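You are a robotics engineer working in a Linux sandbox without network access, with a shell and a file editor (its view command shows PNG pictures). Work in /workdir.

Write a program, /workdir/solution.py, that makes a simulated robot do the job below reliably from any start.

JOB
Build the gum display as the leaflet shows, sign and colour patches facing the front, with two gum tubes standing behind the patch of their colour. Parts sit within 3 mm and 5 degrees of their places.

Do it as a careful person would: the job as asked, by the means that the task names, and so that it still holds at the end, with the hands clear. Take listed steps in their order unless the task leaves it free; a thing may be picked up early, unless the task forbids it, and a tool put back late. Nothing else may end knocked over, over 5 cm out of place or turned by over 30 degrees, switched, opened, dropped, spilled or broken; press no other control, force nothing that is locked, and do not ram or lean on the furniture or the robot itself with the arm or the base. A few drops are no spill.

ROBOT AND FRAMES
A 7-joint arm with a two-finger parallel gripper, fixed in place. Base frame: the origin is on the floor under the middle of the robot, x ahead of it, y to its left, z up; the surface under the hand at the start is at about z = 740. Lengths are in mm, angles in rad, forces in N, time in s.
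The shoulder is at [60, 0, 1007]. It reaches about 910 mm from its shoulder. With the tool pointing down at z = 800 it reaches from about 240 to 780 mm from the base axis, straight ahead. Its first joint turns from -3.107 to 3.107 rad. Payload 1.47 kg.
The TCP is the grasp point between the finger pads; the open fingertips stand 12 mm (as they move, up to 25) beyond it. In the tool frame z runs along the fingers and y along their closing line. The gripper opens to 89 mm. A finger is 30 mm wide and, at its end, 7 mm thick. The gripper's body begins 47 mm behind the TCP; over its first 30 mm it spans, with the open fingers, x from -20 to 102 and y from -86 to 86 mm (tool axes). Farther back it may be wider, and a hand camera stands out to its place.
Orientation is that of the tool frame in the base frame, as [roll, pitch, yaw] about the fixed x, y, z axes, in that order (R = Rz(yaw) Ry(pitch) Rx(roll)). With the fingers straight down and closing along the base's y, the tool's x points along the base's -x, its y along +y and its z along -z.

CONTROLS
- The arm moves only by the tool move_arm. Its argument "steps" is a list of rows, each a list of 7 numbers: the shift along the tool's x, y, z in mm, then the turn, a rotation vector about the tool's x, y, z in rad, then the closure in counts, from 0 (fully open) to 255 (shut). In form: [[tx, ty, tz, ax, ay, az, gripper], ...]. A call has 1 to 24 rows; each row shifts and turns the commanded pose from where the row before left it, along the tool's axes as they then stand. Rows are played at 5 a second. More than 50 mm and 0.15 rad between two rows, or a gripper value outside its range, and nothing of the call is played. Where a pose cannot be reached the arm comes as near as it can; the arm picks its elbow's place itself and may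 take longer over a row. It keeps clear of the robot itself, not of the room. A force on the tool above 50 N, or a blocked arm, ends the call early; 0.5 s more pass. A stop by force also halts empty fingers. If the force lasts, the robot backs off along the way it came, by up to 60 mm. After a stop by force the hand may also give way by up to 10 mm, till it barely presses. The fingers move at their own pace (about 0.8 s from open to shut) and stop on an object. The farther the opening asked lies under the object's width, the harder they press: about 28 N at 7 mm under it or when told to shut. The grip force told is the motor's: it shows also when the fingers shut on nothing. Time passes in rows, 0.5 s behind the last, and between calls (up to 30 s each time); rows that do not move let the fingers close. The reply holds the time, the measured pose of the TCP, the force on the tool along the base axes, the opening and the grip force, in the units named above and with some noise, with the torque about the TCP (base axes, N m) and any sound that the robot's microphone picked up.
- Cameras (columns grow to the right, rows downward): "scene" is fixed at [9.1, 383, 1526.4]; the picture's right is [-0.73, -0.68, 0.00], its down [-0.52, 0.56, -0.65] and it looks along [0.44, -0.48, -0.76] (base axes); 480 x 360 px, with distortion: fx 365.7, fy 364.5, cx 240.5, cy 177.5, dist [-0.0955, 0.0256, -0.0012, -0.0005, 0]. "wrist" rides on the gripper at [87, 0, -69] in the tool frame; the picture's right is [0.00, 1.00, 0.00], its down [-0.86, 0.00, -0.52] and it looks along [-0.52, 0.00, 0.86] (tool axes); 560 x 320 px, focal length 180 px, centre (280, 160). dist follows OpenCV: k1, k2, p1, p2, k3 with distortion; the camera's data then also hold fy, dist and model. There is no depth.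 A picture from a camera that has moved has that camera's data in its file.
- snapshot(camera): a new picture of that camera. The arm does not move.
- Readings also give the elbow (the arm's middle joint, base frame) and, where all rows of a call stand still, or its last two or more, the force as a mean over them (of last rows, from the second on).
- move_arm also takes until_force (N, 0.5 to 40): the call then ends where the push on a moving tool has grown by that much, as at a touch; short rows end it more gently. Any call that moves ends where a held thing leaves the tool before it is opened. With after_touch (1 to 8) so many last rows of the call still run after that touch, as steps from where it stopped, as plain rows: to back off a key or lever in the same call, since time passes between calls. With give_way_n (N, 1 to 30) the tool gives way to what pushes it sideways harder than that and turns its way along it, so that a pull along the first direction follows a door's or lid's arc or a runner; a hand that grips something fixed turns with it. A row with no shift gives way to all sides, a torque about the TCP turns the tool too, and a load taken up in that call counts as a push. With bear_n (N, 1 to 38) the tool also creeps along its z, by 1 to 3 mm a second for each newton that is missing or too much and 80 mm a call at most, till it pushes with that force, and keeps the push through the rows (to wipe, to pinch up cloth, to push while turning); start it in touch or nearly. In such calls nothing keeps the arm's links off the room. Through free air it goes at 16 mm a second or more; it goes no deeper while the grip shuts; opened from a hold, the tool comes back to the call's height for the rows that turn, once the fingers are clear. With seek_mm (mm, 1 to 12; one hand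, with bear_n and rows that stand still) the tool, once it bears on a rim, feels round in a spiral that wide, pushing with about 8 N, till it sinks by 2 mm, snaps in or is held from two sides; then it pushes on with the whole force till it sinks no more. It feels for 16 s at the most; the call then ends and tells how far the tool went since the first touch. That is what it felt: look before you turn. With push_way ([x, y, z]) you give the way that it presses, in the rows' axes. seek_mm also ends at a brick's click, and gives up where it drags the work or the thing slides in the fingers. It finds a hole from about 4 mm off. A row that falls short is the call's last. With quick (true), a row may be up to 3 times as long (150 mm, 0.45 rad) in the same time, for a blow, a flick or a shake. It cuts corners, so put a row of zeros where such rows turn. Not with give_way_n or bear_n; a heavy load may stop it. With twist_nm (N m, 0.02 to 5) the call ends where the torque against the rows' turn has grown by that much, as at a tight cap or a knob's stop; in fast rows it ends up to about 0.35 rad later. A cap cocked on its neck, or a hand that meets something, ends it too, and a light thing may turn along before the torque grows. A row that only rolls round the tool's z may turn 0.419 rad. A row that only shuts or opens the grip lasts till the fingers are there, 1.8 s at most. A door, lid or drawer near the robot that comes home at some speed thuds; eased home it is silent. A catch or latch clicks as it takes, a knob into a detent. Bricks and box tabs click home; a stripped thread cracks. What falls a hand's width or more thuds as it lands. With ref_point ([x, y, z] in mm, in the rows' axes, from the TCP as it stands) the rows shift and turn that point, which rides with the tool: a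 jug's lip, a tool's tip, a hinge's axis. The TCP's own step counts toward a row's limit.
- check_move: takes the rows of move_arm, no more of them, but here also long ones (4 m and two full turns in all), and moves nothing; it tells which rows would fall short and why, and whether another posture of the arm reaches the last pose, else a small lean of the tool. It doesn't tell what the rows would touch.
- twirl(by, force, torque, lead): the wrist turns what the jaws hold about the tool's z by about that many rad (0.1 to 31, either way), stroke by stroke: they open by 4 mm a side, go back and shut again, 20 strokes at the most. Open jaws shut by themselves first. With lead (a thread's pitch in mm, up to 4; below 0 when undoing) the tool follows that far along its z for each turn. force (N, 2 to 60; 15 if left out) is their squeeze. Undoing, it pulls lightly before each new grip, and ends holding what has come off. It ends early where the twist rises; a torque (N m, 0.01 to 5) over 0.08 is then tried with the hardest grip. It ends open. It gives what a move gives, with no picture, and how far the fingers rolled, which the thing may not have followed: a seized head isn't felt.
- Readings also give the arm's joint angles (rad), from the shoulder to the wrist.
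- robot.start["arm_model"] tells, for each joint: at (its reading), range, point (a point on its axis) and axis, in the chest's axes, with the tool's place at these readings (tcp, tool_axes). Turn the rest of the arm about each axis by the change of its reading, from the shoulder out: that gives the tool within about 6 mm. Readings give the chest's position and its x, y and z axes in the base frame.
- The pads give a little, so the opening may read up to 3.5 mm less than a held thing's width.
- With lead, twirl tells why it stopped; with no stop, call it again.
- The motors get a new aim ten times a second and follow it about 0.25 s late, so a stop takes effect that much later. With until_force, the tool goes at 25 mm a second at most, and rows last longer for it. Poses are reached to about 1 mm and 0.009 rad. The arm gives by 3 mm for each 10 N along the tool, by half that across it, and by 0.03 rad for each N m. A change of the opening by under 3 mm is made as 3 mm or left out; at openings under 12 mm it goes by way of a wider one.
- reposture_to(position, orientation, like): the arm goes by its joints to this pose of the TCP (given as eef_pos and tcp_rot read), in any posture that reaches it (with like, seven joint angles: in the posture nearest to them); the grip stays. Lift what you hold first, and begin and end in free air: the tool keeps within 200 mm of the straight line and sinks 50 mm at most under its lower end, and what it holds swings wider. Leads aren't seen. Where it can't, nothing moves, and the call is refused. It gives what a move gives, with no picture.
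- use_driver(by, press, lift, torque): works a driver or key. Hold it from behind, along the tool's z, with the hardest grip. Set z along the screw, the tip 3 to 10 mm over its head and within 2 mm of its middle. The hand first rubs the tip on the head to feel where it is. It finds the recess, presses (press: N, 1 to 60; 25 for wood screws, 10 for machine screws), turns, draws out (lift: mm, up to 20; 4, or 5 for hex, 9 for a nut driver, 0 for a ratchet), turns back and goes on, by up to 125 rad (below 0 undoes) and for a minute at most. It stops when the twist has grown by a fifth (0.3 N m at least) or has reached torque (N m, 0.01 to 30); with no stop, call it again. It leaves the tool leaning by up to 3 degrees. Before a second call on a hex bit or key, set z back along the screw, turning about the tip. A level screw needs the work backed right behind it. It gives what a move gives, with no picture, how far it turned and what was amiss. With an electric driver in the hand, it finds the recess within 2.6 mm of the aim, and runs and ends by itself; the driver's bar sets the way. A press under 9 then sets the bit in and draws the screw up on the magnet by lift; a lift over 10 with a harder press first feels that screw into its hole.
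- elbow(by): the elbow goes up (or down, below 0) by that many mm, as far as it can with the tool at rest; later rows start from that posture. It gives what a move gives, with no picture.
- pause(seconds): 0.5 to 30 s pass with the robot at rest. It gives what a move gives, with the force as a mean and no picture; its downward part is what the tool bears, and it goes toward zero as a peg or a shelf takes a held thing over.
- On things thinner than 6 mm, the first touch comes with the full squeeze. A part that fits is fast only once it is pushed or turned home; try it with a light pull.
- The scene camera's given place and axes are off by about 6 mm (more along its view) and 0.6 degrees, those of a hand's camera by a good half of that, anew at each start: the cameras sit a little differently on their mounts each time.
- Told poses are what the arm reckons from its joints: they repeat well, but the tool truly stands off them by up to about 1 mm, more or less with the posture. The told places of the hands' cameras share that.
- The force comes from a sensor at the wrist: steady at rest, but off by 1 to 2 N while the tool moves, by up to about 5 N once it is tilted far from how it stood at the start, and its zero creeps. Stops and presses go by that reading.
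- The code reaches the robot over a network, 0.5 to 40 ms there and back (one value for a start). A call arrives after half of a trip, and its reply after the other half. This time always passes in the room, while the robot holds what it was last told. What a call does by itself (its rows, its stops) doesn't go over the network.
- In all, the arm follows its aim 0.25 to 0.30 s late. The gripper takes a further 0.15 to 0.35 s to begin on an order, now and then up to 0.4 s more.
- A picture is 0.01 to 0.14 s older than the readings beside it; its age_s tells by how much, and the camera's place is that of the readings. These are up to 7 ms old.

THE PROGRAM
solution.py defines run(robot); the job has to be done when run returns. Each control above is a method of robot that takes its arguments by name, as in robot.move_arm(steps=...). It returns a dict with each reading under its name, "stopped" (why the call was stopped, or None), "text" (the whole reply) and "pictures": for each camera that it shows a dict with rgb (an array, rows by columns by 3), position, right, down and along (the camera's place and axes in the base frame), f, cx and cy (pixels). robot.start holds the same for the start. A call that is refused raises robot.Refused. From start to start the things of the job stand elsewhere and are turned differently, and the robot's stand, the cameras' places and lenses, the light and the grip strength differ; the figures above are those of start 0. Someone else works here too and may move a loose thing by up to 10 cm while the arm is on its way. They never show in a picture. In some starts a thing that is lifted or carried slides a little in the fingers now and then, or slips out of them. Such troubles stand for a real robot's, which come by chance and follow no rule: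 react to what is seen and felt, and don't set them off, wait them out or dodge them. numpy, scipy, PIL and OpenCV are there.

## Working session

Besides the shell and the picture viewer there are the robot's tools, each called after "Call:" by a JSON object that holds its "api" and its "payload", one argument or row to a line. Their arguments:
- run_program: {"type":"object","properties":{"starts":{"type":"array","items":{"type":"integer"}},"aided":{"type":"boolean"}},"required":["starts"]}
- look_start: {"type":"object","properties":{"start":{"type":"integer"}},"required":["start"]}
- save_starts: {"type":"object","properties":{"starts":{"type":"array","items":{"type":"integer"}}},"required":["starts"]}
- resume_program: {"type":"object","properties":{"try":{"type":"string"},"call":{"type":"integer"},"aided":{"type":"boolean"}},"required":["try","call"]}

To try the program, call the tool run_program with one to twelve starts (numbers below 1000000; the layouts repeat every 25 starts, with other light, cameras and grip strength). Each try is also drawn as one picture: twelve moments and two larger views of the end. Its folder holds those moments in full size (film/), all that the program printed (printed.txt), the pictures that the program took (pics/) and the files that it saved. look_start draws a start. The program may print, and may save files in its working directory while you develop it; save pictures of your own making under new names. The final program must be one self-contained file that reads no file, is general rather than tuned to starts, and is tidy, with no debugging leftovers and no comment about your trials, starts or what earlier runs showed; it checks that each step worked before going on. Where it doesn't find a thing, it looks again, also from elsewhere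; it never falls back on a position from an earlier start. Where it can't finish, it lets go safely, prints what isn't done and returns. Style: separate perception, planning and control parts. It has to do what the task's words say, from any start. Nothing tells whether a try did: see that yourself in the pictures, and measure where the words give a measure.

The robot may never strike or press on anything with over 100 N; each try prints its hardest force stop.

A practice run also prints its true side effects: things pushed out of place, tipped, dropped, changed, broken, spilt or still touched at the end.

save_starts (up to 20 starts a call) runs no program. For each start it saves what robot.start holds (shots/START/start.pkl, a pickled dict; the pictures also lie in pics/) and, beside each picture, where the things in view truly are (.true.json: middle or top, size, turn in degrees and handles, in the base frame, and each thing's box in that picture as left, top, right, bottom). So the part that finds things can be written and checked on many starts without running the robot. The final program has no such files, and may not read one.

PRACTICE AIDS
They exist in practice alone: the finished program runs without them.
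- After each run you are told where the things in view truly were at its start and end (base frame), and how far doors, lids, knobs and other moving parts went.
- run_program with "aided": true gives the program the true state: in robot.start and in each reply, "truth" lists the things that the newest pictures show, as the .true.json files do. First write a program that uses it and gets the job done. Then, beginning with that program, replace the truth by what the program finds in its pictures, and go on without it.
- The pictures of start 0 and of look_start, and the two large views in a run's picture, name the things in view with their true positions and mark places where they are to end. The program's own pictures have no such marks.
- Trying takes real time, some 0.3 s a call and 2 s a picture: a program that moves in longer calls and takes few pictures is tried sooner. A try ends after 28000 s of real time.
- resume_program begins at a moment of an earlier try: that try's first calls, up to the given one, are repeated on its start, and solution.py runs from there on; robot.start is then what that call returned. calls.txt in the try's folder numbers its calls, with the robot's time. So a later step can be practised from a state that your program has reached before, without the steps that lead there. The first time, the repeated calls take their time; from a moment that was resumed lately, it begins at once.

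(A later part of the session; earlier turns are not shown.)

```bash
cd /workdir; cat src/a_model.py
```

```text
"""Builds the gum display of the leaflet and stocks it with gum tubes.

The file has five parts: geometry and the shapes of the kit, perception, planning, control,
and the job itself. Lengths are in mm, angles in rad; a pose is a 4 x 4 matrix.
"""
from dataclasses import dataclass
from functools import cached_property, lru_cache

import cv2
import numpy as np
from scipy.ndimage import gaussian_filter1d
from scipy.spatial import ConvexHull, cKDTree
from scipy.spatial.transform import Rotation

cv2.setNumThreads(1)


class Trouble(Exception):
    """A step did not work out."""


# ======================================================================================
# Geometry
# ======================================================================================

X, Y, Z = np.eye(3)


def turn(vector):
    return Rotation.from_rotvec(np.asarray(vector, float)).as_matrix()


def pose(position=(0, 0, 0), rotation=None):
    matrix = np.eye(4)
    matrix[:3, 3] = position
    if rotation is not None:
        matrix[:3, :3] = rotation
    return matrix


def upright(position, yaw):
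    return pose(position, turn(Z * yaw))


def inverse(frame):
    return pose(-frame[:3, :3].T @ frame[:3, 3], frame[:3, :3].T)


def carry(frame, points):
    return np.asarray(points, float) @ frame[:3, :3].T + frame[:3, 3]


def shifted(frame, shift):
    return pose(frame[:3, 3] + shift, frame[:3, :3])


def nudged(frame, twist):
    """The frame after a shift and a turn along its own axes."""
    return frame @ pose(twist[:3], turn(twist[3:]))


def offset(frame, other):
    """The twist that takes frame to other, along the axes of frame."""
    step = inverse(frame) @ other
    return np.r_[step[:3, 3], Rotation.from_matrix(step[:3, :3]).as_rotvec()]


def heading(frame):
    return np.arctan2(frame[1, 0], frame[0, 0])


def wrapped(angle):
    return (angle + np.pi) % (2 * np.pi) - np.pi


def unit(vectors):
    return vectors / np.maximum(np.linalg.norm(vectors, axis=-1, keepdims=True), 1e-9)


def circle(radius, count, centre=(0, 0)):
    angles = 2 * np.pi * np.arange(count) / count
    return np.c_[np.cos(angles), np.sin(angles)] * radius + centre


def rectangle(x0, x1, y0, y1):
    return np.array([(x0, y0), (x1, y0), (x1, y1), (x0, y1)], float)


def extruded(outline, axis, level):
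    """A flat outline as points in space, at the given level along the axis."""
    return np.insert(np.asarray(outline, float), axis, level, axis=1)


def prism(outline, axis, low, high):
    return np.vstack([extruded(outline, axis, low), extruded(outline, axis, high)])


class Solid:
    """A convex body, held as its corners and its bounding planes."""

    def __init__(self, corners):
        self.corners = np.asarray(corners, float)
        planes = np.unique(np.round(ConvexHull(self.corners).equations, 5), axis=0)
        self.normals, self.levels = planes[:, :3], -planes[:, 3]

    def distance(self, points):
        """A lower bound of each point's distance from the solid; negative inside it."""
        return (points @ self.normals.T - self.levels).max(axis=1)

    def blocks(self, eye, points, grow):
        """Which sight lines from the eye to the points cross the solid, grown by a margin."""
        gap = self.levels + grow - self.normals @ eye
        rate = (points - eye) @ self.normals.T
        crossing = gap / np.where(np.abs(rate) < 1e-9, 1e-9, rate)
        enter = np.where(rate < 0, crossing, 0).max(axis=1)
        leave = np.where(rate >= 0, crossing, 1).min(axis=1)
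        return np.maximum(enter, 0) < np.minimum(leave, 1)


class Shape:
    """A rigid thing: convex solids that fill it, and the edges that a camera may see."""

    SPACING = 1.25

    def __init__(self, colour=None):
        self.colour = colour
        self.solids = []
        self.edges = []

    def add_edge(self, start, end, face, other_face, kind="sharp"):
        """kind: 'sharp' has corners at its ends, 'arc' has none, 'round' shows only in profile."""
        self.edges.append((start, end, face, other_face, kind))

    def add_prism_edges(self, outline, axis, low, high, curved=False):
        """The edges of an anticlockwise outline that is drawn out along an axis."""
        along = np.eye(3)[axis]
        sides = np.roll(outline, -1, axis=0) - outline
        normals = extruded(unit(np.c_[sides[:, 1], -sides[:, 0]]), axis, 0)
        lower, upper = extruded(outline, axis, low), extruded(outline, axis, high)
        for i, normal in enumerate(normals):
            j = (i + 1) % len(outline)
            self.add_edge(lower[i], lower[j], -along, normal, "arc" if curved else "sharp")
            self.add_edge(upper[i], upper[j], along, normal, "arc" if curved else "sharp")
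            self.add_edge(lower[j], upper[j], normal, normals[j], "round" if curved else "sharp")

    def add_opening(self, outline, height, curved=False):
        """The rim of a hole in a top face."""
        rim = extruded(outline, 2, height)
        for start, end in zip(rim, np.roll(rim, -1, axis=0)):
            self.add_edge(start, end, Z, Z, "arc" if curved else "sharp")

    @cached_property
    def hull(self):
        return Solid(np.vstack([solid.corners for solid in self.solids]))

    @cached_property
    def bounds(self):
        return self.hull.corners.min(axis=0), self.hull.corners.max(axis=0)

    @cached_property
    def box(self):
        low, high = self.bounds
        return Solid(prism(rectangle(low[0], high[0], low[1], high[1]), 2, low[2], high[2]))

    @cached_property
    def samples(self):
        """Points along all edges, as a table of arrays."""
        rows = []
        for number, (start, end, face, other_face, kind) in enumerate(self.edges):
            length = np.linalg.norm(end - start)
            count = int(length / 2 / self.SPACING)
            for rank in range(-count, count + 1):
                along = rank * self.SPACING
                rows.append(((start + end) / 2 + along * (end - start) / length,
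                             (end - start) / length, face, other_face, number, rank,
                             99.0 if kind == "arc" else length / 2 - abs(along), kind == "round"))
        names = "point tangent face other_face edge rank margin round".split()
        return {name: np.array(column) for name, column in zip(names, zip(*rows))}

    @cached_property
    def skin(self):
        """Points on the edges and across the faces of the solids, for clearance tests."""
        clouds = []
        for solid in self.solids:
            pairs = np.array(np.triu_indices(len(solid.corners), 1)).T
            for start, end in solid.corners[pairs]:
                clouds.append(np.linspace(start, end, int(np.linalg.norm(end - start) / 3) + 2))
        cloud = np.vstack(clouds)
        depth = np.min([solid.distance(cloud) for solid in self.solids], axis=0)
        cloud = cloud[depth > -0.5]
        return cloud[np.unique(np.round(cloud / 2.5), axis=0, return_index=True)[1]]


@dataclass(eq=False)
class Body:
    """A shape at a pose. The lowest `sunk` mm of it are hidden in a rack."""
    name: str
    shape: Shape
    pose: np.ndarray
    sunk: float = -1.0

    @property
    def position(self):
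        return self.pose[:3, 3]

    def at(self, new_pose, sunk=None):
        return Body(self.name, self.shape, new_pose, self.sunk if sunk is None else sunk)


# ======================================================================================
# The kit, as the leaflet shows it
#
# The display's frame lies on top of the base, midway between its two slots: x points to
# the back, y to the left, z up. A part's frame lies in the middle of its underside and is
# parallel to the display's frame once the part is in place.
# ======================================================================================

THICKNESS = 5.0
NOTCH = 5.6
CHAMFER = 1.0
BASE_HEIGHT = 20.0
BASE_FRONT, BASE_BACK, BASE_HALF_WIDTH = -72.0, 93.0, 114.0
SLOT_Y, SLOT_DEPTH = 95.0, 12.0
WALL_PITCH, LANE_PITCH = 48.0, 47.5
STEP_HEIGHT = 28.0
POST_X, POST_Y, POST_HEIGHT, SOCKET_DEPTH, FORK_DEPTH = 76.0, 75.0, 135.0, 16.0, 20.0
TUBE_RADIUS, TUBE_HEIGHT = 17.5, 76.0
LANES = LANE_PITCH * np.array([1.5, 0.5, -0.5, -1.5])
PATCH_HEIGHT = 23.0
FLAVOURS = ("teal", "orange", "purple", "white")


def notched_line(half_length, first, last, notches, width):
    """The upper or lower border of a plate; notches are pairs of place and inner level."""
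    def level(place):
        return np.interp(place, (-half_length, half_length), (first, last))

    line = [(-half_length, first)]
    for place, inner in notches:
        left, right = place - width / 2, place + width / 2
        bevel = CHAMFER * np.sign(inner - level(place))
        line += [(left - CHAMFER, level(left - CHAMFER)), (left, level(left) + bevel), (left, inner),
                 (right, inner), (right, level(right) + bevel), (right + CHAMFER, level(right + CHAMFER))]
    return np.array(line + [(half_length, last)], float)


def plate(colour, axis, length, heights, above=(), below=(), thickness=THICKNESS, notch=NOTCH):
    """An upright plate whose faces look along the axis, with notches from above and below."""
    top = notched_line(length / 2, *heights, above, notch)
    bottom = notched_line(length / 2, 0, 0, below, notch)
    shape = Shape(colour)
    shape.add_prism_edges(np.vstack([bottom, top[::-1]]), axis, -thickness / 2, thickness / 2)
    cuts = np.unique(np.r_[top[:, 0], bottom[:, 0]])
    for left, right in zip(cuts, cuts[1:]):
        strip = [(place, np.interp(place + inward, *line.T)) for line in (top, bottom)
                 for place, inward in ((left, 1e-4), (right, -1e-4))]
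        shape.solids.append(Solid(prism(strip, axis, -thickness / 2, thickness / 2)))
    return shape


def wall(height):
    return plate("yellow", 0, 216, (height, height),
                 above=[(lane * LANE_PITCH, (height + 30) / 2) for lane in (-1, 0, 1)],
                 below=[(side * SLOT_Y, height / 2) for side in (-1, 1)])


def base_plate():
    shape = Shape()
    outline = rectangle(BASE_FRONT, BASE_BACK, -BASE_HALF_WIDTH, BASE_HALF_WIDTH)
    shape.solids.append(Solid(prism(outline, 2, -BASE_HEIGHT, 0)))
    shape.add_opening(outline, 0)
    for side in (-1, 1):
        slot, socket = side * SLOT_Y, side * POST_Y
        shape.add_opening(rectangle(-62.3, 62.3, slot - NOTCH / 2, slot + NOTCH / 2), 0)
        shape.add_opening(rectangle(POST_X - 6.3, POST_X + 6.3, socket - 8.3, socket + 8.3), 0)
    return shape


def step_block():
    shape = Shape("black")
    outline = rectangle(-19, 19, -88, 88)
    shape.solids.append(Solid(prism(outline, 2, 0, STEP_HEIGHT)))
    shape.add_prism_edges(outline, 2, 0, STEP_HEIGHT)
    for side in (-1, 1):
        shape.add_opening(circle(4.3, 12, (0, side * LANE_PITCH)), STEP_HEIGHT, curved=True)
    return shape


def gum_tube(colour):
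    shape = Shape(colour)
    shape.solids.append(Solid(prism(circle(TUBE_RADIUS - 0.2, 12), 2, 0, TUBE_HEIGHT)))
    shape.add_prism_edges(circle(TUBE_RADIUS, 40), 2, 0, TUBE_HEIGHT, curved=True)
    return shape


BASE = base_plate()
SHAPES = {
    "side panel": plate("red", 1, 124, (60, 98), above=[(-WALL_PITCH, 35), (0, 44), (WALL_PITCH, 49)]),
    "step block": step_block(),
    "tall wall": wall(74),
    "medium wall": wall(64),
    "low wall": wall(46),
    "lane divider": plate("blue", 1, 120, (24, 48), below=[(-WALL_PITCH, 8), (0, 17), (WALL_PITCH, 22)]),
    "sign post": plate("red", 1, 12, (POST_HEIGHT, POST_HEIGHT), above=[(0, POST_HEIGHT - FORK_DEPTH)],
                       thickness=16, notch=3.6),
    "header sign": plate(None, 0, 210, (72, 72), thickness=3),
    **{f"{colour} gum tube": gum_tube(colour) for colour in FLAVOURS},
}


# ======================================================================================
# The hand, in the tool's frame
# ======================================================================================

FULL_OPENING = 88.8
LINK = 55.0


def link_angle(opening):
    return np.arcsin((opening / 2 - 8.95) / LINK)


def fingertip(opening):
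    """How far the fingertips stand beyond the TCP: they swing on parallel links."""
    return LINK * np.cos(link_angle(opening)) - 30.0


@lru_cache(maxsize=None)
def hand_shape(opening):
    shape = Shape()
    tip, inner, swing = fingertip(opening), opening / 2, link_angle(opening)
    pivot = np.array([35.0, -91.0])
    joint = pivot + LINK * np.array([np.sin(swing), np.cos(swing)])
    elbow = pivot + 49.8 * np.array([np.sin(swing + 0.383), np.cos(swing + 0.383)])
    pieces = [(rectangle(inner, inner + 7, tip - 18, tip), 15),
              (rectangle(inner, inner + 13.5, tip - 40, tip - 18), 16),
              ([(inner, tip - 40), (inner + 19, tip - 40), (inner + 33, tip - 56),
                (inner + 33, tip - 68), (inner, tip - 68)], 17),
              ([(inner, tip - 68), (inner + 22, tip - 68), (30, -76), (10, -76)], 18),
              (np.vstack([circle(7.5, 6, corner) for corner in (pivot, elbow, joint)]), 8)]
    for outline, half_width in pieces:
        for side in (-1, 1):
            shape.solids.append(Solid(prism(np.array(outline) * (side, 1), 0, -half_width, half_width)))
    housing = np.vstack([extruded(rectangle(-26, 26, -51, 51), 2, -66), extruded(circle(44, 8), 2, -150)])
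    wrist = prism(circle(48, 8), 2, -260, -150)
    electronics = prism(rectangle(-58, -30, -19, 19), 2, -130, -77)
    camera = prism([(30, -130), (110, -90), (103, -60), (75, -66), (30, -110)], 1, -20, 20)
    shape.solids += [Solid(corners) for corners in (housing, wrist, electronics, camera)]
    return shape


def hand(tool, opening):
    return Body("hand", hand_shape(int(round(opening))), tool)
```

```bash
cd /workdir; cat src/b_edges.py
```

```text
# ======================================================================================
# Perception: pictures, and fitting known shapes to their edges
# ======================================================================================

HUES = {  # middle and half width of the hue in degrees, least saturation
    "red": (2, 17, 0.42), "orange": (38, 17, 0.62), "yellow": (48, 15, 0.5),
    "teal": (162, 30, 0.35), "blue": (221, 24, 0.3), "purple": (298, 28, 0.3),
}


def ramp(value, zero, one):
    return np.clip((value - zero) / (one - zero), 0, 1)


def likeness(rgb, colour, grey):
    """How much each pixel looks like the colour, from 0 to 1; grey is the mat's colour."""
    balanced = np.float32(rgb * (grey.mean() / grey))
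    hue, saturation, value = cv2.split(cv2.cvtColor(balanced, cv2.COLOR_RGB2HSV))
    if colour in HUES:
        middle, width, least = HUES[colour]
        apart = np.abs((hue - middle + 180) % 360 - 180)
        return ramp(apart, width, 0.6 * width) * ramp(saturation, 0.65 * least, least)
    brightness = np.log(np.maximum(value, 1) / grey.mean())
    if colour == "black":
        return ramp(brightness, -0.2, -1.0) * ramp(saturation, 0.6, 0.4)
    return ramp(brightness, -0.2, 0.35) * ramp(saturation, 0.35, 0.22)


def pixels(image, places):
    """The image's values at places between its pixels."""
    places = np.float32(places)
    grid = places.reshape(len(places), -1, 2)
    values = cv2.remap(image, grid[..., 0], grid[..., 1], cv2.INTER_LINEAR, borderMode=cv2.BORDER_REPLICATE)
    return values.reshape(places.shape[:-1] + image.shape[2:])


def told_place(picture):
    axes = np.array([picture["right"], picture["down"], picture["along"]], float).T
    return pose(picture["position"], Rotation.from_matrix(axes).as_matrix())


class View:
    """A picture with its camera's pose (x right, y down, z along) and the hand that shows in it."""

    def __init__(self, picture, place, hand_body=None, grey=None):
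        self.rgb = np.float32(picture["rgb"])
        self.focal = np.array([picture["f"], picture.get("fy", picture["f"])])
        self.centre = np.array([picture["cx"], picture["cy"]]) - 0.5
        self.lens = picture.get("dist")
        self.place = place
        self.hand = hand_body
        self.grey = np.median(self.rgb.reshape(-1, 3), axis=0) if grey is None else grey
        self.maps = {}

    @property
    def eye(self):
        return self.place[:3, 3]

    @cached_property
    def tones(self):
        """The picture on a scale on which dark and bright edges have a like contrast."""
        return 16 * np.sqrt(self.rgb + 8)

    def likeness(self, colour):
        if colour not in self.maps:
            self.maps[colour] = likeness(cv2.GaussianBlur(self.rgb, (0, 0), 0.6), colour, self.grey)
        return self.maps[colour]

    def project(self, points):
        """The pixels of points, and whether they lie in the picture."""
        local = carry(inverse(self.place), points)
        flat = local[..., :2] / np.maximum(local[..., 2:], 1.0)
        spread = (flat ** 2).sum(axis=-1, keepdims=True)
        inside = local[..., 2] > 10
        if self.lens is not None:
            k1, k2, p1, p2, k3 = self.lens
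            inside &= spread[..., 0] < 1.2 * ((self.centre / self.focal) ** 2).sum() + 0.2
            flat = (flat * (1 + spread * (k1 + spread * (k2 + spread * k3)) + 2 * flat @ [[p2], [p1]])
                    + spread * [p2, p1])
        places = flat * self.focal + self.centre
        size = np.array(self.rgb.shape[1::-1])
        return places, inside & ((places > 2) & (places < size - 3)).all(axis=-1)

    def pull(self, points, normals):
        """How many pixels each point moves along its normal for a mm along x, y and z."""
        local = carry(inverse(self.place), points)
        flat = normals * self.focal / local[:, 2:]
        return np.c_[flat, -(flat * local[:, :2]).sum(axis=1) / local[:, 2]] @ self.place[:3, :3].T

    def hides(self, body, points, grow):
        """Which of the points the body covers."""
        back = inverse(body.pose)
        eye, local = carry(back, self.eye), carry(back, points)
        near = np.flatnonzero(body.shape.box.blocks(eye, local, grow))
        hidden = np.zeros(len(points), bool)
        for solid in body.shape.solids:
            if len(near) and solid.distance(eye[None])[0] > 3 + grow or grow < 0:
                hidden[near] |= solid.blocks(eye, local[near], grow)
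        return hidden

    @cached_property
    def open_pixels(self):
        """1 where the picture shows something else than the hand."""
        mask = np.ones(self.rgb.shape[:2], np.float32)
        for solid in self.hand.shape.solids[:-3] if self.hand else ():
            corners = self.project(carry(self.hand.pose, solid.corners))[0]
            cv2.fillConvexPoly(mask, cv2.convexHull(np.int32(np.clip(corners, -3000, 3000))), 0)
        return cv2.erode(mask, np.ones((13, 13), np.uint8))


class Traces:
    """Points on the edges of a body that a view should show, with the picture across each."""

    STEP = 0.25

    def __init__(self, view, body, scenery, reach, spacing=3.5):
        self.view = view
        table = body.shape.samples
        sight = carry(inverse(body.pose), view.eye) - table["point"]
        shown = [(table[face] * sight).sum(axis=1) > 0 for face in ("face", "other_face")]
        profile = shown[0] != shown[1]
        rows = np.flatnonzero((profile | shown[0] & ~table["round"]) & (table["point"][:, 2] > body.sunk))
        points = carry(body.pose, table["point"][rows])
        places, inside = view.project(points)
        inside[inside] = ~view.hides(body, points[inside], -0.05)
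        for other in scenery + [view.hand] * bool(view.hand):
            inside[inside] = ~view.hides(other, points[inside], 1.2)
        rows, points, places = rows[inside], points[inside], places[inside]

        axes = body.pose[:3, :3]
        run = (view.project(points + 0.1 * table["tangent"][rows] @ axes.T)[0] - places) * 10
        scale = np.linalg.norm(run, axis=1)
        normals = unit(np.c_[-run[:, 1], run[:, 0]])
        outward = (table["face"][rows] + table["other_face"][rows]) @ axes.T
        normals[(view.pull(points, normals) * outward).sum(axis=1) < 0] *= -1
        stride = np.maximum(np.round(spacing / (Shape.SPACING * scale + 1e-3)), 1)
        keep = (table["rank"][rows] % stride == 0) & (table["margin"][rows] * scale > 1.6)
        self.crowded = self._crowded(places, normals, table["edge"][rows])[keep]
        self.points, self.places, self.normals = points[keep], places[keep], normals[keep]
        self.profile = profile[rows][keep]
        self.edges = table["edge"][rows][keep]
        self.steps = np.arange(-reach - 2, reach + 2.01, self.STEP)
        self.strength = self._strength(body.shape.colour) if len(self) else np.zeros((0, len(self.steps)))

    def __len__(self):
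        return len(self.points)

    @staticmethod
    def _crowded(places, normals, edges):
        """Points with another edge so close beside them that the two blur into one."""
        crowded = np.zeros(len(places), bool)
        first, second = cKDTree(places).query_pairs(3.5, output_type="ndarray").T
        apart = np.abs(((places[first] - places[second]) * normals[first]).sum(axis=1))
        parallel = np.abs((normals[first] * normals[second]).sum(axis=1)) > 0.9
        close = (edges[first] != edges[second]) & parallel & (apart > 0.45) & (apart < 2.2)
        crowded[first[close]] = crowded[second[close]] = True
        return crowded

    def _strength(self, colour):
        """The contrast at each step along the normals, where the body's colour lies inside."""
        line = self.places[:, None] + self.steps[:, None] * self.normals[:, None]
        beside = np.c_[-self.normals[:, 1], self.normals[:, 0]][:, None]
        tones = np.mean([pixels(self.view.tones, line + k * beside) for k in (-1, 0, 1)], axis=0)
        slope = gaussian_filter1d(tones, 0.6 / self.STEP, axis=1, order=1) / self.STEP
        strength = np.linalg.norm(slope, axis=2)
        if colour in HUES:
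            inner = pixels(self.view.likeness(colour), line - 1.5 * self.normals[:, None])
            strength *= gaussian_filter1d(ramp(inner, 0.0, 0.3), 1.5 / self.STEP, axis=1) > 0.25
        return strength

    def peaks(self, reach):
        """For each point the step to the best edge within reach, and whether there is one."""
        middle = self.strength[:, 1:-1]
        summit = (middle >= self.strength[:, :-2]) & (middle > self.strength[:, 2:]) & (middle > 4.5)
        summit &= (self.strength[:, :-2] > 0) & (self.strength[:, 2:] > 0)
        steps = self.steps[1:-1]
        merit = np.where(summit & (np.abs(steps) <= reach), middle * np.exp(-(steps / reach) ** 2), 0)
        best, row = merit.argmax(axis=1) + 1, np.arange(len(self))
        left, top, right = (self.strength[row, best + k] for k in (-1, 0, 1))
        fine = (left - right) / (2 * np.minimum(left - 2 * top + right, -1e-6))
        return self.steps[best] + self.STEP * np.clip(fine, -1, 1), merit.max(axis=1, initial=0) > 0

    def slopes(self, frame):
        """How far each point moves across its edge for a twist of the frame that carries it."""
        pull = self.view.pull(self.points, self.normals)
        return np.c_[pull @ frame[:3, :3], np.cross(self.points - frame[:3, 3], pull) @ frame[:3, :3]]


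def robust_step(slopes, misses, drift, spread, scale):
    """The least-squares step for edge misses with outliers, and for a prior on each unknown."""
    step = np.zeros(len(spread))
    for width in scale * np.array([4, 2, 1.5, 1, 1, 1]):
        weights = 1 / (1 + ((misses - slopes @ step) / width) ** 2) ** 2 / 0.35 ** 2
        normal = slopes.T @ (slopes * weights[:, None]) + np.diag(1 / spread ** 2)
        step = np.linalg.solve(normal, slopes.T @ (weights * misses) - drift / spread ** 2)
    return step, np.sqrt(np.diag(np.linalg.inv(normal)))


@dataclass
class Fit:
    pose: np.ndarray
    support: float      # the share of the expected edge points that were found
    count: int          # how many were found
    doubt: np.ndarray   # the standard error along each axis of the twist


def moved(bodies, frame, new_frame):
    change = new_frame @ inverse(frame)
    return [body.at(change @ body.pose) for body in bodies]


def trace_all(views, bodies, scenery, reach, spacing=3.5):
    traces = [Traces(view, body, [other for other in bodies if other is not body] + scenery, reach, spacing)
              for view in views for body in bodies]
    return [trace for trace in traces if len(trace)]


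def search(views, bodies, scenery, frame, ranges, reach):
    """The frame at which the bodies' edges gather most contrast, out of a grid of twists.

    ranges maps an axis of the twist to the values to try on it."""
    traces = trace_all(views, bodies, scenery, reach, spacing=6)
    if not traces:
        return frame
    grid = np.stack(np.meshgrid(*ranges.values(), indexing="ij"), axis=-1).reshape(-1, len(ranges))
    score = np.zeros(len(grid))
    for trace in traces:
        strength = gaussian_filter1d(trace.strength / (trace.strength + 10), 0.6 / Traces.STEP, axis=1)
        strength[:, [0, -1]] = np.median(strength)
        places = (trace.slopes(frame)[:, list(ranges)] @ grid.T - trace.steps[0]) / Traces.STEP
        columns = np.clip(np.rint(places).astype(int), 0, len(trace.steps) - 1)
        score += np.take_along_axis(strength, columns, axis=1).sum(axis=0)
    twist = np.zeros(6)
    twist[list(ranges)] = grid[score.argmax()]
    return nudged(frame, twist)


def fit(views, bodies, scenery, frame, spread, start=None, reaches=(2.5, 1.5, 1.2)):
    """Moves bodies that are fixed to a frame till their edges lie on those in the views.

    spread tells how far the frame is expected to lie from where it is given."""
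    spread, current = np.asarray(spread, float), frame if start is None else start
    support, count, doubt = 0.0, 0, spread
    for reach in reaches:
        traces = trace_all(views, moved(bodies, frame, current), scenery, reach)
        if not traces:
            return Fit(current, 0.0, 0, spread)
        misses, found = (np.concatenate(column) for column in zip(*(t.peaks(reach) for t in traces)))
        slopes = np.vstack([trace.slopes(current) for trace in traces])
        clear = ~np.concatenate([trace.crowded for trace in traces])
        use = found & clear
        step, doubt = robust_step(slopes[use], misses[use], offset(frame, current), spread, reach / 2.5)
        current = nudged(current, step)
        count = int((use & (np.abs(misses - slopes @ step) < 0.7)).sum())
        support = count / max(clear.sum(), 1)
    return Fit(current, support, count, doubt)
```

```bash
cd /workdir; cat dv.py devlib.py devfit.py head_dev.py montage.py; echo ------; cat ba2.py
```

```text
import json,glob,pickle,time
from full import *
np.set_printoptions(precision=2,suppress=True,linewidth=170)
def loadpic(path):
    c=json.load(open(path+'.json')); c['rgb']=cv2.imread(path+'.png')[:,:,::-1].copy(); return c
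def draw(view,bodies,scenery=[],s=2,reach=1.5,flip=True):
    im=cv2.resize(np.uint8(255*(view.rgb[:,:,::-1]/255)**.8),None,fx=s,fy=s,interpolation=cv2.INTER_CUBIC)
    for t in trace_all([view],bodies,scenery,reach):
        m,ok=t.peaks(reach)
        for p,a,o,c in zip(t.places,m,ok,t.crowded):
            col=(255,0,255) if c else (0,255,0) if o and abs(a)<.7 else (0,255,255) if o else (255,255,0)
            cv2.circle(im,tuple(np.int32(((p+.5)*s-.5)*16)),12,col,-1,cv2.LINE_AA,4)
    return im[::-1,::-1].copy() if flip else im
def grid(ims,cols,out='tmp/a.png'):
    ims=list(ims)
    while len(ims)%cols: ims.append(ims[0]*0)
    cv2.imwrite(out,np.vstack([np.hstack(ims[i:i+cols]) for i in range(0,len(ims),cols)]))
import json,pickle,cv2,numpy as np
def load(path):
    c=json.load(open(path+'.json')); c['rgb']=cv2.imread(path+'.png')[:,:,::-1].copy(); return c
def K(c): return np.array([[c['f'],0,c['cx']],[0,c.get('fy',c['f']),c['cy']],[0,0,1.]])
def Rc(c): return np.array([c['right'],c['down'],c['along']],float)
def ray(c,uv):
    p=cv2.undistortPoints(np.array(uv,float).reshape(-1,1,2),K(c),np.array(c.get('dist',[0]*5),float)).reshape(-1,2)
    return np.c_[p,np.ones(len(p))]@Rc(c)
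def onz(c,uv,z):
    r=ray(c,uv); o=np.array(c['position']); return o+r*((z-o[2])/r[:,2])[:,None]
def proj(c,P):
    q=(np.array(P,float).reshape(-1,3)-c['position'])@Rc(c).T
    return cv2.projectPoints(q,np.zeros(3),np.zeros(3),K(c),np.array(c.get('dist',[0]*5),float))[0].reshape(-1,2)
def tri(obs):
    A=np.zeros((3,3));b=np.zeros(3)
    for c,uv in obs:
        r=ray(c,uv)[0];r/=np.linalg.norm(r);M=np.eye(3)-np.outer(r,r);A+=M;b+=M@np.array(c['position'])
    return np.linalg.solve(A,b)
from devlib import *
from scipy.spatial.transform import Rotation as Rot
from scipy.optimize import least_squares
from scipy.ndimage import map_coordinates, gaussian_filter1d
np.set_printoptions(precision=2,suppress=True,linewidth=170)
def corrected(c,m,pv=None,df=0):
    c=dict(c);R=Rc(c);U,_,V=np.linalg.svd(R);R=U@V
    p=np.array(c['position'])+R.T@m[:3];R=Rot.from_rotvec(m[3:6]/1000).as_matrix().T@R
    if pv is not None: p=p+pv[:3];R=R@Rot.from_rotvec(pv[3:]/1000).as_matrix().T
    c['position']=p;c['right'],c['down'],c['along']=R;c['cx']=c['cx']-.5;c['cy']=c['cy']-.5;c['f']=c['f']+df
    return c
def pj(c,P):
    q=(P-c['position'])@Rc(c).T;return q[:,:2]/q[:,2:]*c['f']+[c['cx'],c['cy']]
def measure(img,uv,n,r):
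    s=np.arange(-r-2,r+2.01,.25);t=np.c_[-n[:,1],n[:,0]]
    pr=0
    for k in (-1,0,1):
        xy=(uv+k*t)[:,None]+s[None,:,None]*n[:,None]
        pr=pr+np.stack([map_coordinates(img[...,ch],[xy[...,1],xy[...,0]],order=1,mode='nearest') for ch in range(3)],-1)/3
    g=np.linalg.norm(gaussian_filter1d(pr,2.5,axis=1,order=1),axis=2)*4
    gg=g.copy();gg[:,abs(s)>r]=0
    i=gg.argmax(1).clip(1,len(s)-2);a=np.arange(len(i))
    l,c,rr=g[a,i-1],g[a,i],g[a,i+1]
    off=s[i]+.25*.5*(l-rr)/np.minimum(l-2*c+rr,-1e-6)
    return off,(c>=l)&(c>=rr)&(c>5),c
def rectify(c,o,ex,ey,xr,yr,s=5,grid=10,gain=1):
    xs=np.arange(xr[0],xr[1],1/s);ys=np.arange(yr[1],yr[0],-1/s)
    X,Y=np.meshgrid(xs,ys);P=np.array(o)+X[...,None]*np.array(ex,float)+Y[...,None]*np.array(ey,float)
    uv=pj(c,P.reshape(-1,3)).reshape(*X.shape,2).astype(np.float32)
    im=cv2.remap(c['rgb'][:,:,::-1],uv[...,0],uv[...,1],cv2.INTER_CUBIC)
    im=(255*(im/255.)**(1/gain)).astype(np.uint8)
    ov=im.copy()
    for x in np.arange(np.ceil(xr[0]/grid)*grid,xr[1],grid):
        u=int(round((x-xr[0])*s));cv2.line(ov,(u,0),(u,im.shape[0]),(255,255,0),1);cv2.putText(im,'%d'%x,(u+2,10),0,.35,(0,255,0),1);cv2.putText(ov,'%d'%x,(u+2,10),0,.35,(0,255,0),1)
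    for y in np.arange(np.ceil(yr[0]/grid)*grid,yr[1],grid):
        v=int(round((yr[1]-y)*s));cv2.line(ov,(0,v),(im.shape[1],v),(255,255,0),1);cv2.putText(im,'%d'%y,(2,v-2),0,.35,(0,255,0),1);cv2.putText(ov,'%d'%y,(2,v-2),0,.35,(0,255,0),1)
    return cv2.addWeighted(im,.75,ov,.25,0)
def notfinger(c,uv):
    u=abs(uv[:,0]-280);v=uv[:,1]
    return (u<274)&(v>5)&(v<310)&~((v>190)&(u>60))
import numpy as np, time
from scipy.spatial.transform import Rotation as Rot
np.set_printoptions(precision=2,suppress=True,linewidth=150)
def Rof(rpy): return Rot.from_euler('xyz',rpy).as_matrix()
DOWN=np.diag([-1.,1,-1])
CAM=np.array([87.,0,-69])
def Rz(d): return Rot.from_euler('z',d,degrees=True).as_matrix()
def Ry(d): return Rot.from_euler('y',d,degrees=True).as_matrix()
class Dev:
    def __init__(s,robot): s.robot=robot;s.r=robot.start;s.g=0
    def pose(s): return np.array(s.r['eef_pos']),Rof(s.r['tcp_rot'])
    def rows(s,rows,**kw):
        s.r=s.robot.move_arm(steps=[list(map(float,x)) for x in rows],**kw);return s.r
    def goto(s,p,R,g=None,still=0,step=45,**kw):
        if g is not None: s.g=g
        p=np.array(p,float);p0,R0=s.pose()
        rv=Rot.from_matrix(R0.T@R).as_rotvec()
        n=int(max(1,np.ceil(np.linalg.norm(p-p0)/step),np.ceil(np.linalg.norm(rv)/.14)))
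        rows=[];Rk=R0
        for i in range(n):
            rows.append([*(Rk.T@(p-p0)/n),*(rv/n),s.g]);Rk=Rk@Rot.from_rotvec(rv/n).as_matrix()
        rows+=[[0,0,0,0,0,0,s.g]]*still
        for i in range(0,len(rows),24):
            s.rows(rows[i:i+24],**kw)
            if s.r['stopped']: print('STOP',s.r['stopped']);break
        return s.r
    def err(s,p,R):
        p0,R0=s.pose();return np.r_[p0-p,1000*Rot.from_matrix(R0@R.T).as_rotvec()]
    def snap(s,c='wrist'):
        k=s.robot.snapshot(camera=c)['pictures'][c];p,R=s.pose();s.mount=np.r_[R.T@(k['position']-p),R.T@k['along'],R.T@k['right']];return k
    def cam(s,c,pitch,yaw=0,g=None):
        R=Rz(yaw)@Ry(-pitch)@DOWN
        s.goto(np.array(c,float)-R@CAM,R,g,still=2); return s.snap()
import sys,glob,cv2,numpy as np
def montage(fs,out,cols=3,s=1.0,flip=True):
    ims=[]
    for f in fs:
        im=cv2.imread(f)
        if flip and 'wrist' in f: im=im[::-1,::-1].copy()
        if 'scene' in f: im=cv2.copyMakeBorder(im[20:340],0,0,40,40,0)
        im=cv2.resize(im,None,fx=s,fy=s,interpolation=cv2.INTER_CUBIC if s>=1 else cv2.INTER_AREA)
        cv2.putText(im,f.split('/')[-1][:-4],(3,14),0,.5,(0,255,255),1);ims.append(im)
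    while len(ims)%cols: ims.append(ims[0]*0)
    cv2.imwrite(out,np.vstack([np.hstack(ims[i:i+cols]) for i in range(0,len(ims),cols)]))
if __name__=='__main__':
    montage(sys.argv[3:],'tmp/a.png',int(sys.argv[1]),float(sys.argv[2]))
------
from dv import *
import re,sys
from scipy.optimize import least_squares
R='runs/010_start0'
fs=sorted(glob.glob(R+'/pics/*wrist.png'))[1:]
mounts=[json.loads(l[l.rindex('['):]) for l in open(R+'/printed.txt') if '[' in l]
NOM=pose([87,0,-69],np.array([[0,1,0],[-.857,0,-.5153],[-.5153,0,.857]]).T);NOM[:3,:3]=Rotation.from_matrix(NOM[:3,:3]).as_matrix()
pics=[loadpic(f[:-4]) for f in fs]
def tools(mode):
    out=[]
    for p,m in zip(pics,mounts):
        T=told_place(p)@inverse(NOM)
        if mode: T[:3,3]=np.array(p['position'])-T[:3,:3]@np.array(m[:3])
        out.append(T)
    return out
def B(n,x,y,sunk=12,z=753): return Body(n,SHAPES[n],pose([x,y,z]),sunk)
def world(): return [Body('base',BASE,pose([495,-45,769]),-5),B('side panel',482,-235),B('side panel',482,-349),B('step block',462,184,1,749),B('low wall',280,157),B('medium wall',356,157),B('tall wall',318,157),B('lane divider',482,-197),B('lane divider',482,-273),B('lane divider',482,-311),B('sign post',540,225,18),B('sign post',540,145,18),B('header sign',394,157)]+[B(c+' gum tube',x,y,8,749) for c,x,y in (('teal',358,-198),('teal',290,-266),('orange',358,-334),('purple',358,-266),('purple',290,-334),('white',358,-130),('white',290,-198))]
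grey=np.array([120,116,112.])
for mode in (0,1):
    T=tools(mode);W=world();W0=world();mount=nudged(NOM,np.r_[-1.2,-.6,2.9,.0087,-.003,.003]);corr=[np.eye(4) for _ in T]
    V=[View(p,None,hand(t,88.8),grey) for p,t in zip(pics,T)]
    nb,nv=len(W),len(V)
    for it,reach in enumerate((3,2.5,2,1.5,1.2,1.2,1.2)):
        for v,t,c in zip(V,T,corr): v.place=t@c@mount
        J=[];r=[];info=[]
        for i,v in enumerate(V):
            for j,b in enumerate(W):
                tr=Traces(v,b,[o for o in W if o is not b],reach)
                if not len(tr): continue
                m,ok=tr.peaks(reach);ok&=~tr.crowded
                A=np.zeros((len(tr),6*(1+nb+nv)));A[:,:6]=-tr.slopes(v.place);A[:,6+6*j:12+6*j]=tr.slopes(b.pose);A[:,6*(1+nb+i):6*(2+nb+i)]=-tr.slopes(T[i]@corr[i])
                J.append(A[ok]);r.append(m[ok]);info.append((j,tr,m,ok))
        J=np.vstack(J);r=np.concatenate(r)
        sv=[.01]*3+[1e-5]*3 if it<5 else [.3]*3+[.001]*3
        spread=np.r_[[5]*3,[.02]*3,np.tile([.6,.6,.5,.01,.01,.004],nb),np.tile(sv,nv)]
        drift=np.r_[offset(NOM,mount),np.concatenate([offset(a.pose,b.pose) for a,b in zip(W0,W)]),np.concatenate([offset(np.eye(4),c) for c in corr])]
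        st,_=robust_step(J,r,drift,spread,reach/2.5)
        mount=nudged(mount,st[:6])
        for j,b in enumerate(W): b.pose=nudged(b.pose,st[6+6*j:12+6*j])
        corr=[nudged(c,st[6*(1+nb+i):6*(2+nb+i)]) for i,c in enumerate(corr)]
        if it in(4,6): print(mode,it,len(r),'med %.3f'%np.median(abs(r-J@st)),offset(NOM,mount)*[1,1,1,1e3,1e3,1e3])
    print('view corr rms',np.array([offset(np.eye(4),c) for c in corr]).std(0)*[1,1,1,1e3,1e3,1e3])
for a,b in zip(W0,W): print(b.name,a.position,offset(a.pose,b.pose)*[1,1,1,1e3,1e3,1e3])
for v,t,c in zip(V,T,corr): v.place=t@c@mount
pickle.dump(([(v.place,t) for v,t in zip(V,T)],[(b.name,b.pose,b.sunk) for b in W],mount),open('tmp/ba2.pkl','wb'))
grid([draw(V[i],W,s=1.7) for i in (4,10,15,18)],2)
```

View /workdir/start0/pics/000_scene.png

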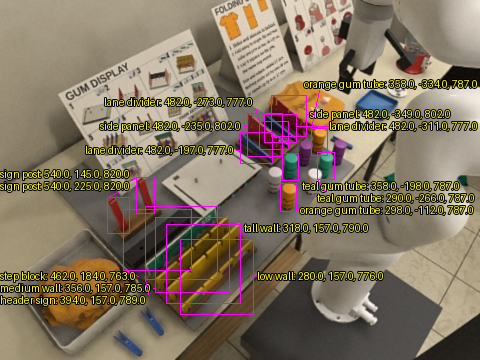

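```bash
cd /workdir; ls runs runs/010_start0 runs/010_start0/pics shots/0 shots/0/pics; cat shots/0/pics/*scene.true.json | head -c 6000
```

```text
runs:
002_start1
004_start0
005_start0
006_start0
007_start0
008_start0
009_start0
010_start0
011_start0

runs/010_start0:
calls.txt
film
film.png
pics
printed.txt
solution.py

runs/010_start0/pics:
000_scene.json
000_scene.png
000_wrist.json
000_wrist.png
005_wrist.json
005_wrist.png
007_wrist.json
007_wrist.png
011_wrist.json
011_wrist.png
013_wrist.json
013_wrist.png
017_wrist.json
017_wrist.png
019_wrist.json
019_wrist.png
021_wrist.json
021_wrist.png
025_wrist.json
025_wrist.png
027_wrist.json
027_wrist.png
030_wrist.json
030_wrist.png
032_wrist.json
032_wrist.png
034_wrist.json
034_wrist.png
039_wrist.json
039_wrist.png
043_wrist.json
043_wrist.png
045_wrist.json
045_wrist.png
048_wrist.json
048_wrist.png
052_wrist.json
052_wrist.png
055_wrist.json
055_wrist.png
058_wrist.json
058_wrist.png
063_wrist.json
063_wrist.png
065_wrist.json
065_wrist.png
069_wrist.json
069_wrist.png
071_wrist.json
071_wrist.png

shots/0:
pics
start.pkl

shots/0/pics:
000_scene.json
000_scene.png
000_scene.true.json
000_wrist.json
000_wrist.png
000_wrist.true.json
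{"time_s": 0.0, "things": [{"name": "side panel", "centre": [482.0, -235.0, 802.0], "size": [5.0, 124.0, 98.0], "yaw": -90.0, "tilt": 0, "foot_top_z": [753.0, 851.0], "box": [247, 113, 282, 156]}, {"name": "side panel", "centre": [482.0, -349.0, 802.0], "size": [5.0, 124.0, 98.0], "yaw": -90.0, "tilt": 0, "foot_top_z": [753.0, 851.0], "box": [271, 95, 306, 136]}, {"name": "step block", "centre": [462.0, 184.0, 763.0], "size": [176.0, 38.0, 28.0], "yaw": -90.0, "tilt": 0, "foot_top_z": [749.0, 777.0], "box": [123, 209, 191, 270]}, {"name": "low wall", "centre": [280.0, 157.0, 776.0], "size": [216.0, 5.0, 46.0], "yaw": -90.0, "tilt": 0, "foot_top_z": [753.0, 799.0], "box": [180, 239, 253, 314]}, {"name": "medium wall", "centre": [356.0, 157.0, 785.0], "size": [216.0, 5.0, 64.0], "yaw": -90.0, "tilt": 0, "foot_top_z": [753.0, 817.0], "box": [155, 217, 229, 292]}, {"name": "tall wall", "centre": [318.0, 157.0, 790.0], "size": [216.0, 5.0, 74.0], "yaw": -90.0, "tilt": 0, "foot_top_z": [753.0, 827.0], "box": [166, 224, 240, 303]}, {"name": "lane divider", "centre": [482.0, -197.0, 777.0], "size": [5.0, 120.0, 48.0], "yaw": -90.0, "tilt": 0, "foot_top_z": [753.0, 801.0], "box": [240, 132, 272, 163]}, {"name": "lane divider", "centre": [482.0, -273.0, 777.0], "size": [5.0, 120.0, 48.0], "yaw": -90.0, "tilt": 0, "foot_top_z": [753.0, 801.0], "box": [259, 121, 288, 149]}, {"name": "lane divider", "centre": [482.0, -311.0, 777.0], "size": [5.0, 120.0, 48.0], "yaw": -90.0, "tilt": 0, "foot_top_z": [753.0, 801.0], "box": [264, 114, 296, 142]}, {"name": "sign post", "centre": [540.0, 225.0, 820.0], "size": [16.0, 12.0, 135.0], "yaw": -90.0, "tilt": 0, "foot_top_z": [753.0, 888.0], "box": [107, 197, 129, 233]}, {"name": "sign post", "centre": [540.0, 145.0, 820.0], "size": [16.0, 12.0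, 135.0], "yaw": -90.0, "tilt": 0, "foot_top_z": [753.0, 888.0], "box": [136, 177, 154, 213]}, {"name": "header sign", "centre": [394.0, 157.0, 789.0], "size": [210.0, 3.0, 72.0], "yaw": -90.0, "tilt": 0, "foot_top_z": [753.0, 825.0], "box": [145, 206, 217, 279]}, {"name": "teal gum tube", "centre": [358.0, -198.0, 787.0], "size": [35.0, 35.0, 76.0], "yaw": -55.0, "tilt": 0, "foot_top_z": [749.0, 825.0], "box": [282, 153, 298, 180]}, {"name": "teal gum tube", "centre": [290.0, -266.0, 787.0], "size": [35.0, 35.0, 76.0], "yaw": -106.0, "tilt": 0, "foot_top_z": [749.0, 825.0], "box": [317, 152, 334, 179]}, {"name": "orange gum tube", "centre": [358.0, -334.0, 787.0], "size": [35.0, 35.0, 76.0], "yaw": -21.0, "tilt": 0, "foot_top_z": [749.0, 825.0], "box": [311, 128, 327, 155]}, {"name": "orange gum tube", "centre": [298.0, -112.0, 787.0], "size": [35.0, 35.0, 76.0], "yaw": -33.0, "tilt": 0, "foot_top_z": [749.0, 825.0], "box": [280, 183, 296, 211]}]}
```

```bash
cd /workdir; python3 montage.py 4 0.7 runs/010_start0/pics/*wrist.png; cat runs/010_start0/solution.py | tail -40
```

```text
        rows=[];Rk=R0
        for i in range(n):
            rows.append([*(Rk.T@(p-p0)/n),*(rv/n),s.g]);Rk=Rk@Rot.from_rotvec(rv/n).as_matrix()
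        rows+=[[0,0,0,0,0,0,s.g]]*still
        for i in range(0,len(rows),24):
            s.rows(rows[i:i+24],**kw)
            if s.r['stopped']: print('STOP',s.r['stopped']);break
        return s.r
    def err(s,p,R):
        p0,R0=s.pose();return np.r_[p0-p,1000*Rot.from_matrix(R0@R.T).as_rotvec()]
    def snap(s,c='wrist'):
        k=s.robot.snapshot(camera=c)['pictures'][c];p,R=s.pose();s.mount=np.r_[R.T@(k['position']-p),R.T@k['along'],R.T@k['right']];return k
    def cam(s,c,pitch,yaw=0,g=None):
        R=Rz(yaw)@Ry(-pitch)@DOWN
        s.goto(np.array(c,float)-R@CAM,R,g,still=2); return s.snap()
def run(robot):
    d=Dev(robot)
    def look(t,dist,yaw,pitch=0):
        R=Rz(yaw)@Ry(-pitch)@DOWN
        a=R@np.array([-.515,0,.857])
        c=np.array(t,float)-a*dist
        p=c-R@CAM
        d.goto(p,R,still=3);d.snap()
        print(yaw,d.err(p,R)[:3],d.r['joint angles'][-1],np.round(d.mount,3).tolist())
    def up(yaw): d.goto([450,-45,1000],Rz(yaw)@DOWN)
    up(0);up(10)
    B=[505,-45,765]
    look(B,200,10);look(B,190,10,-20);up(60);look(B,260,90);look(B,240,90,-20)
    up(170);look(B,200,180);look(B,190,180,-20);look(B,170,180,-25)
    up(260);look(B,260,270);look(B,240,270,-20)
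    # panels from +y
    look([482,-200,790],190,270,10);look([482,-230,820],150,270,10);look([482,-310,810],180,270,0)
    # posts, block
    d.goto([480,0,1000],Rz(270)@DOWN)
    d.goto([480,180,1020],Rz(270)@DOWN);look([540,185,860],190,270);
    d.goto([480,180,1020],Rz(180)@DOWN);look([540,185,860],190,180);look([430,170,790],260,180);look([330,157,800],200,180,-10)
    d.goto([400,150,1020],Rz(90)@DOWN);look([340,120,800],190,90)
    d.goto([400,150,1020],Rz(35)@DOWN);look([320,157,790],200,35);look([350,157,800],170,35)
    d.goto([400,0,1020],Rz(90)@DOWN);d.goto([450,-250,1000],Rz(90)@DOWN);look([482,-340,810],170,90,15);look([482,-340,810],170,90,-10)
    d.goto([400,-250,1000],Rz(0)@DOWN);look([450,-270,800],190,0);look([320,-220,800],200,0,-15)
```

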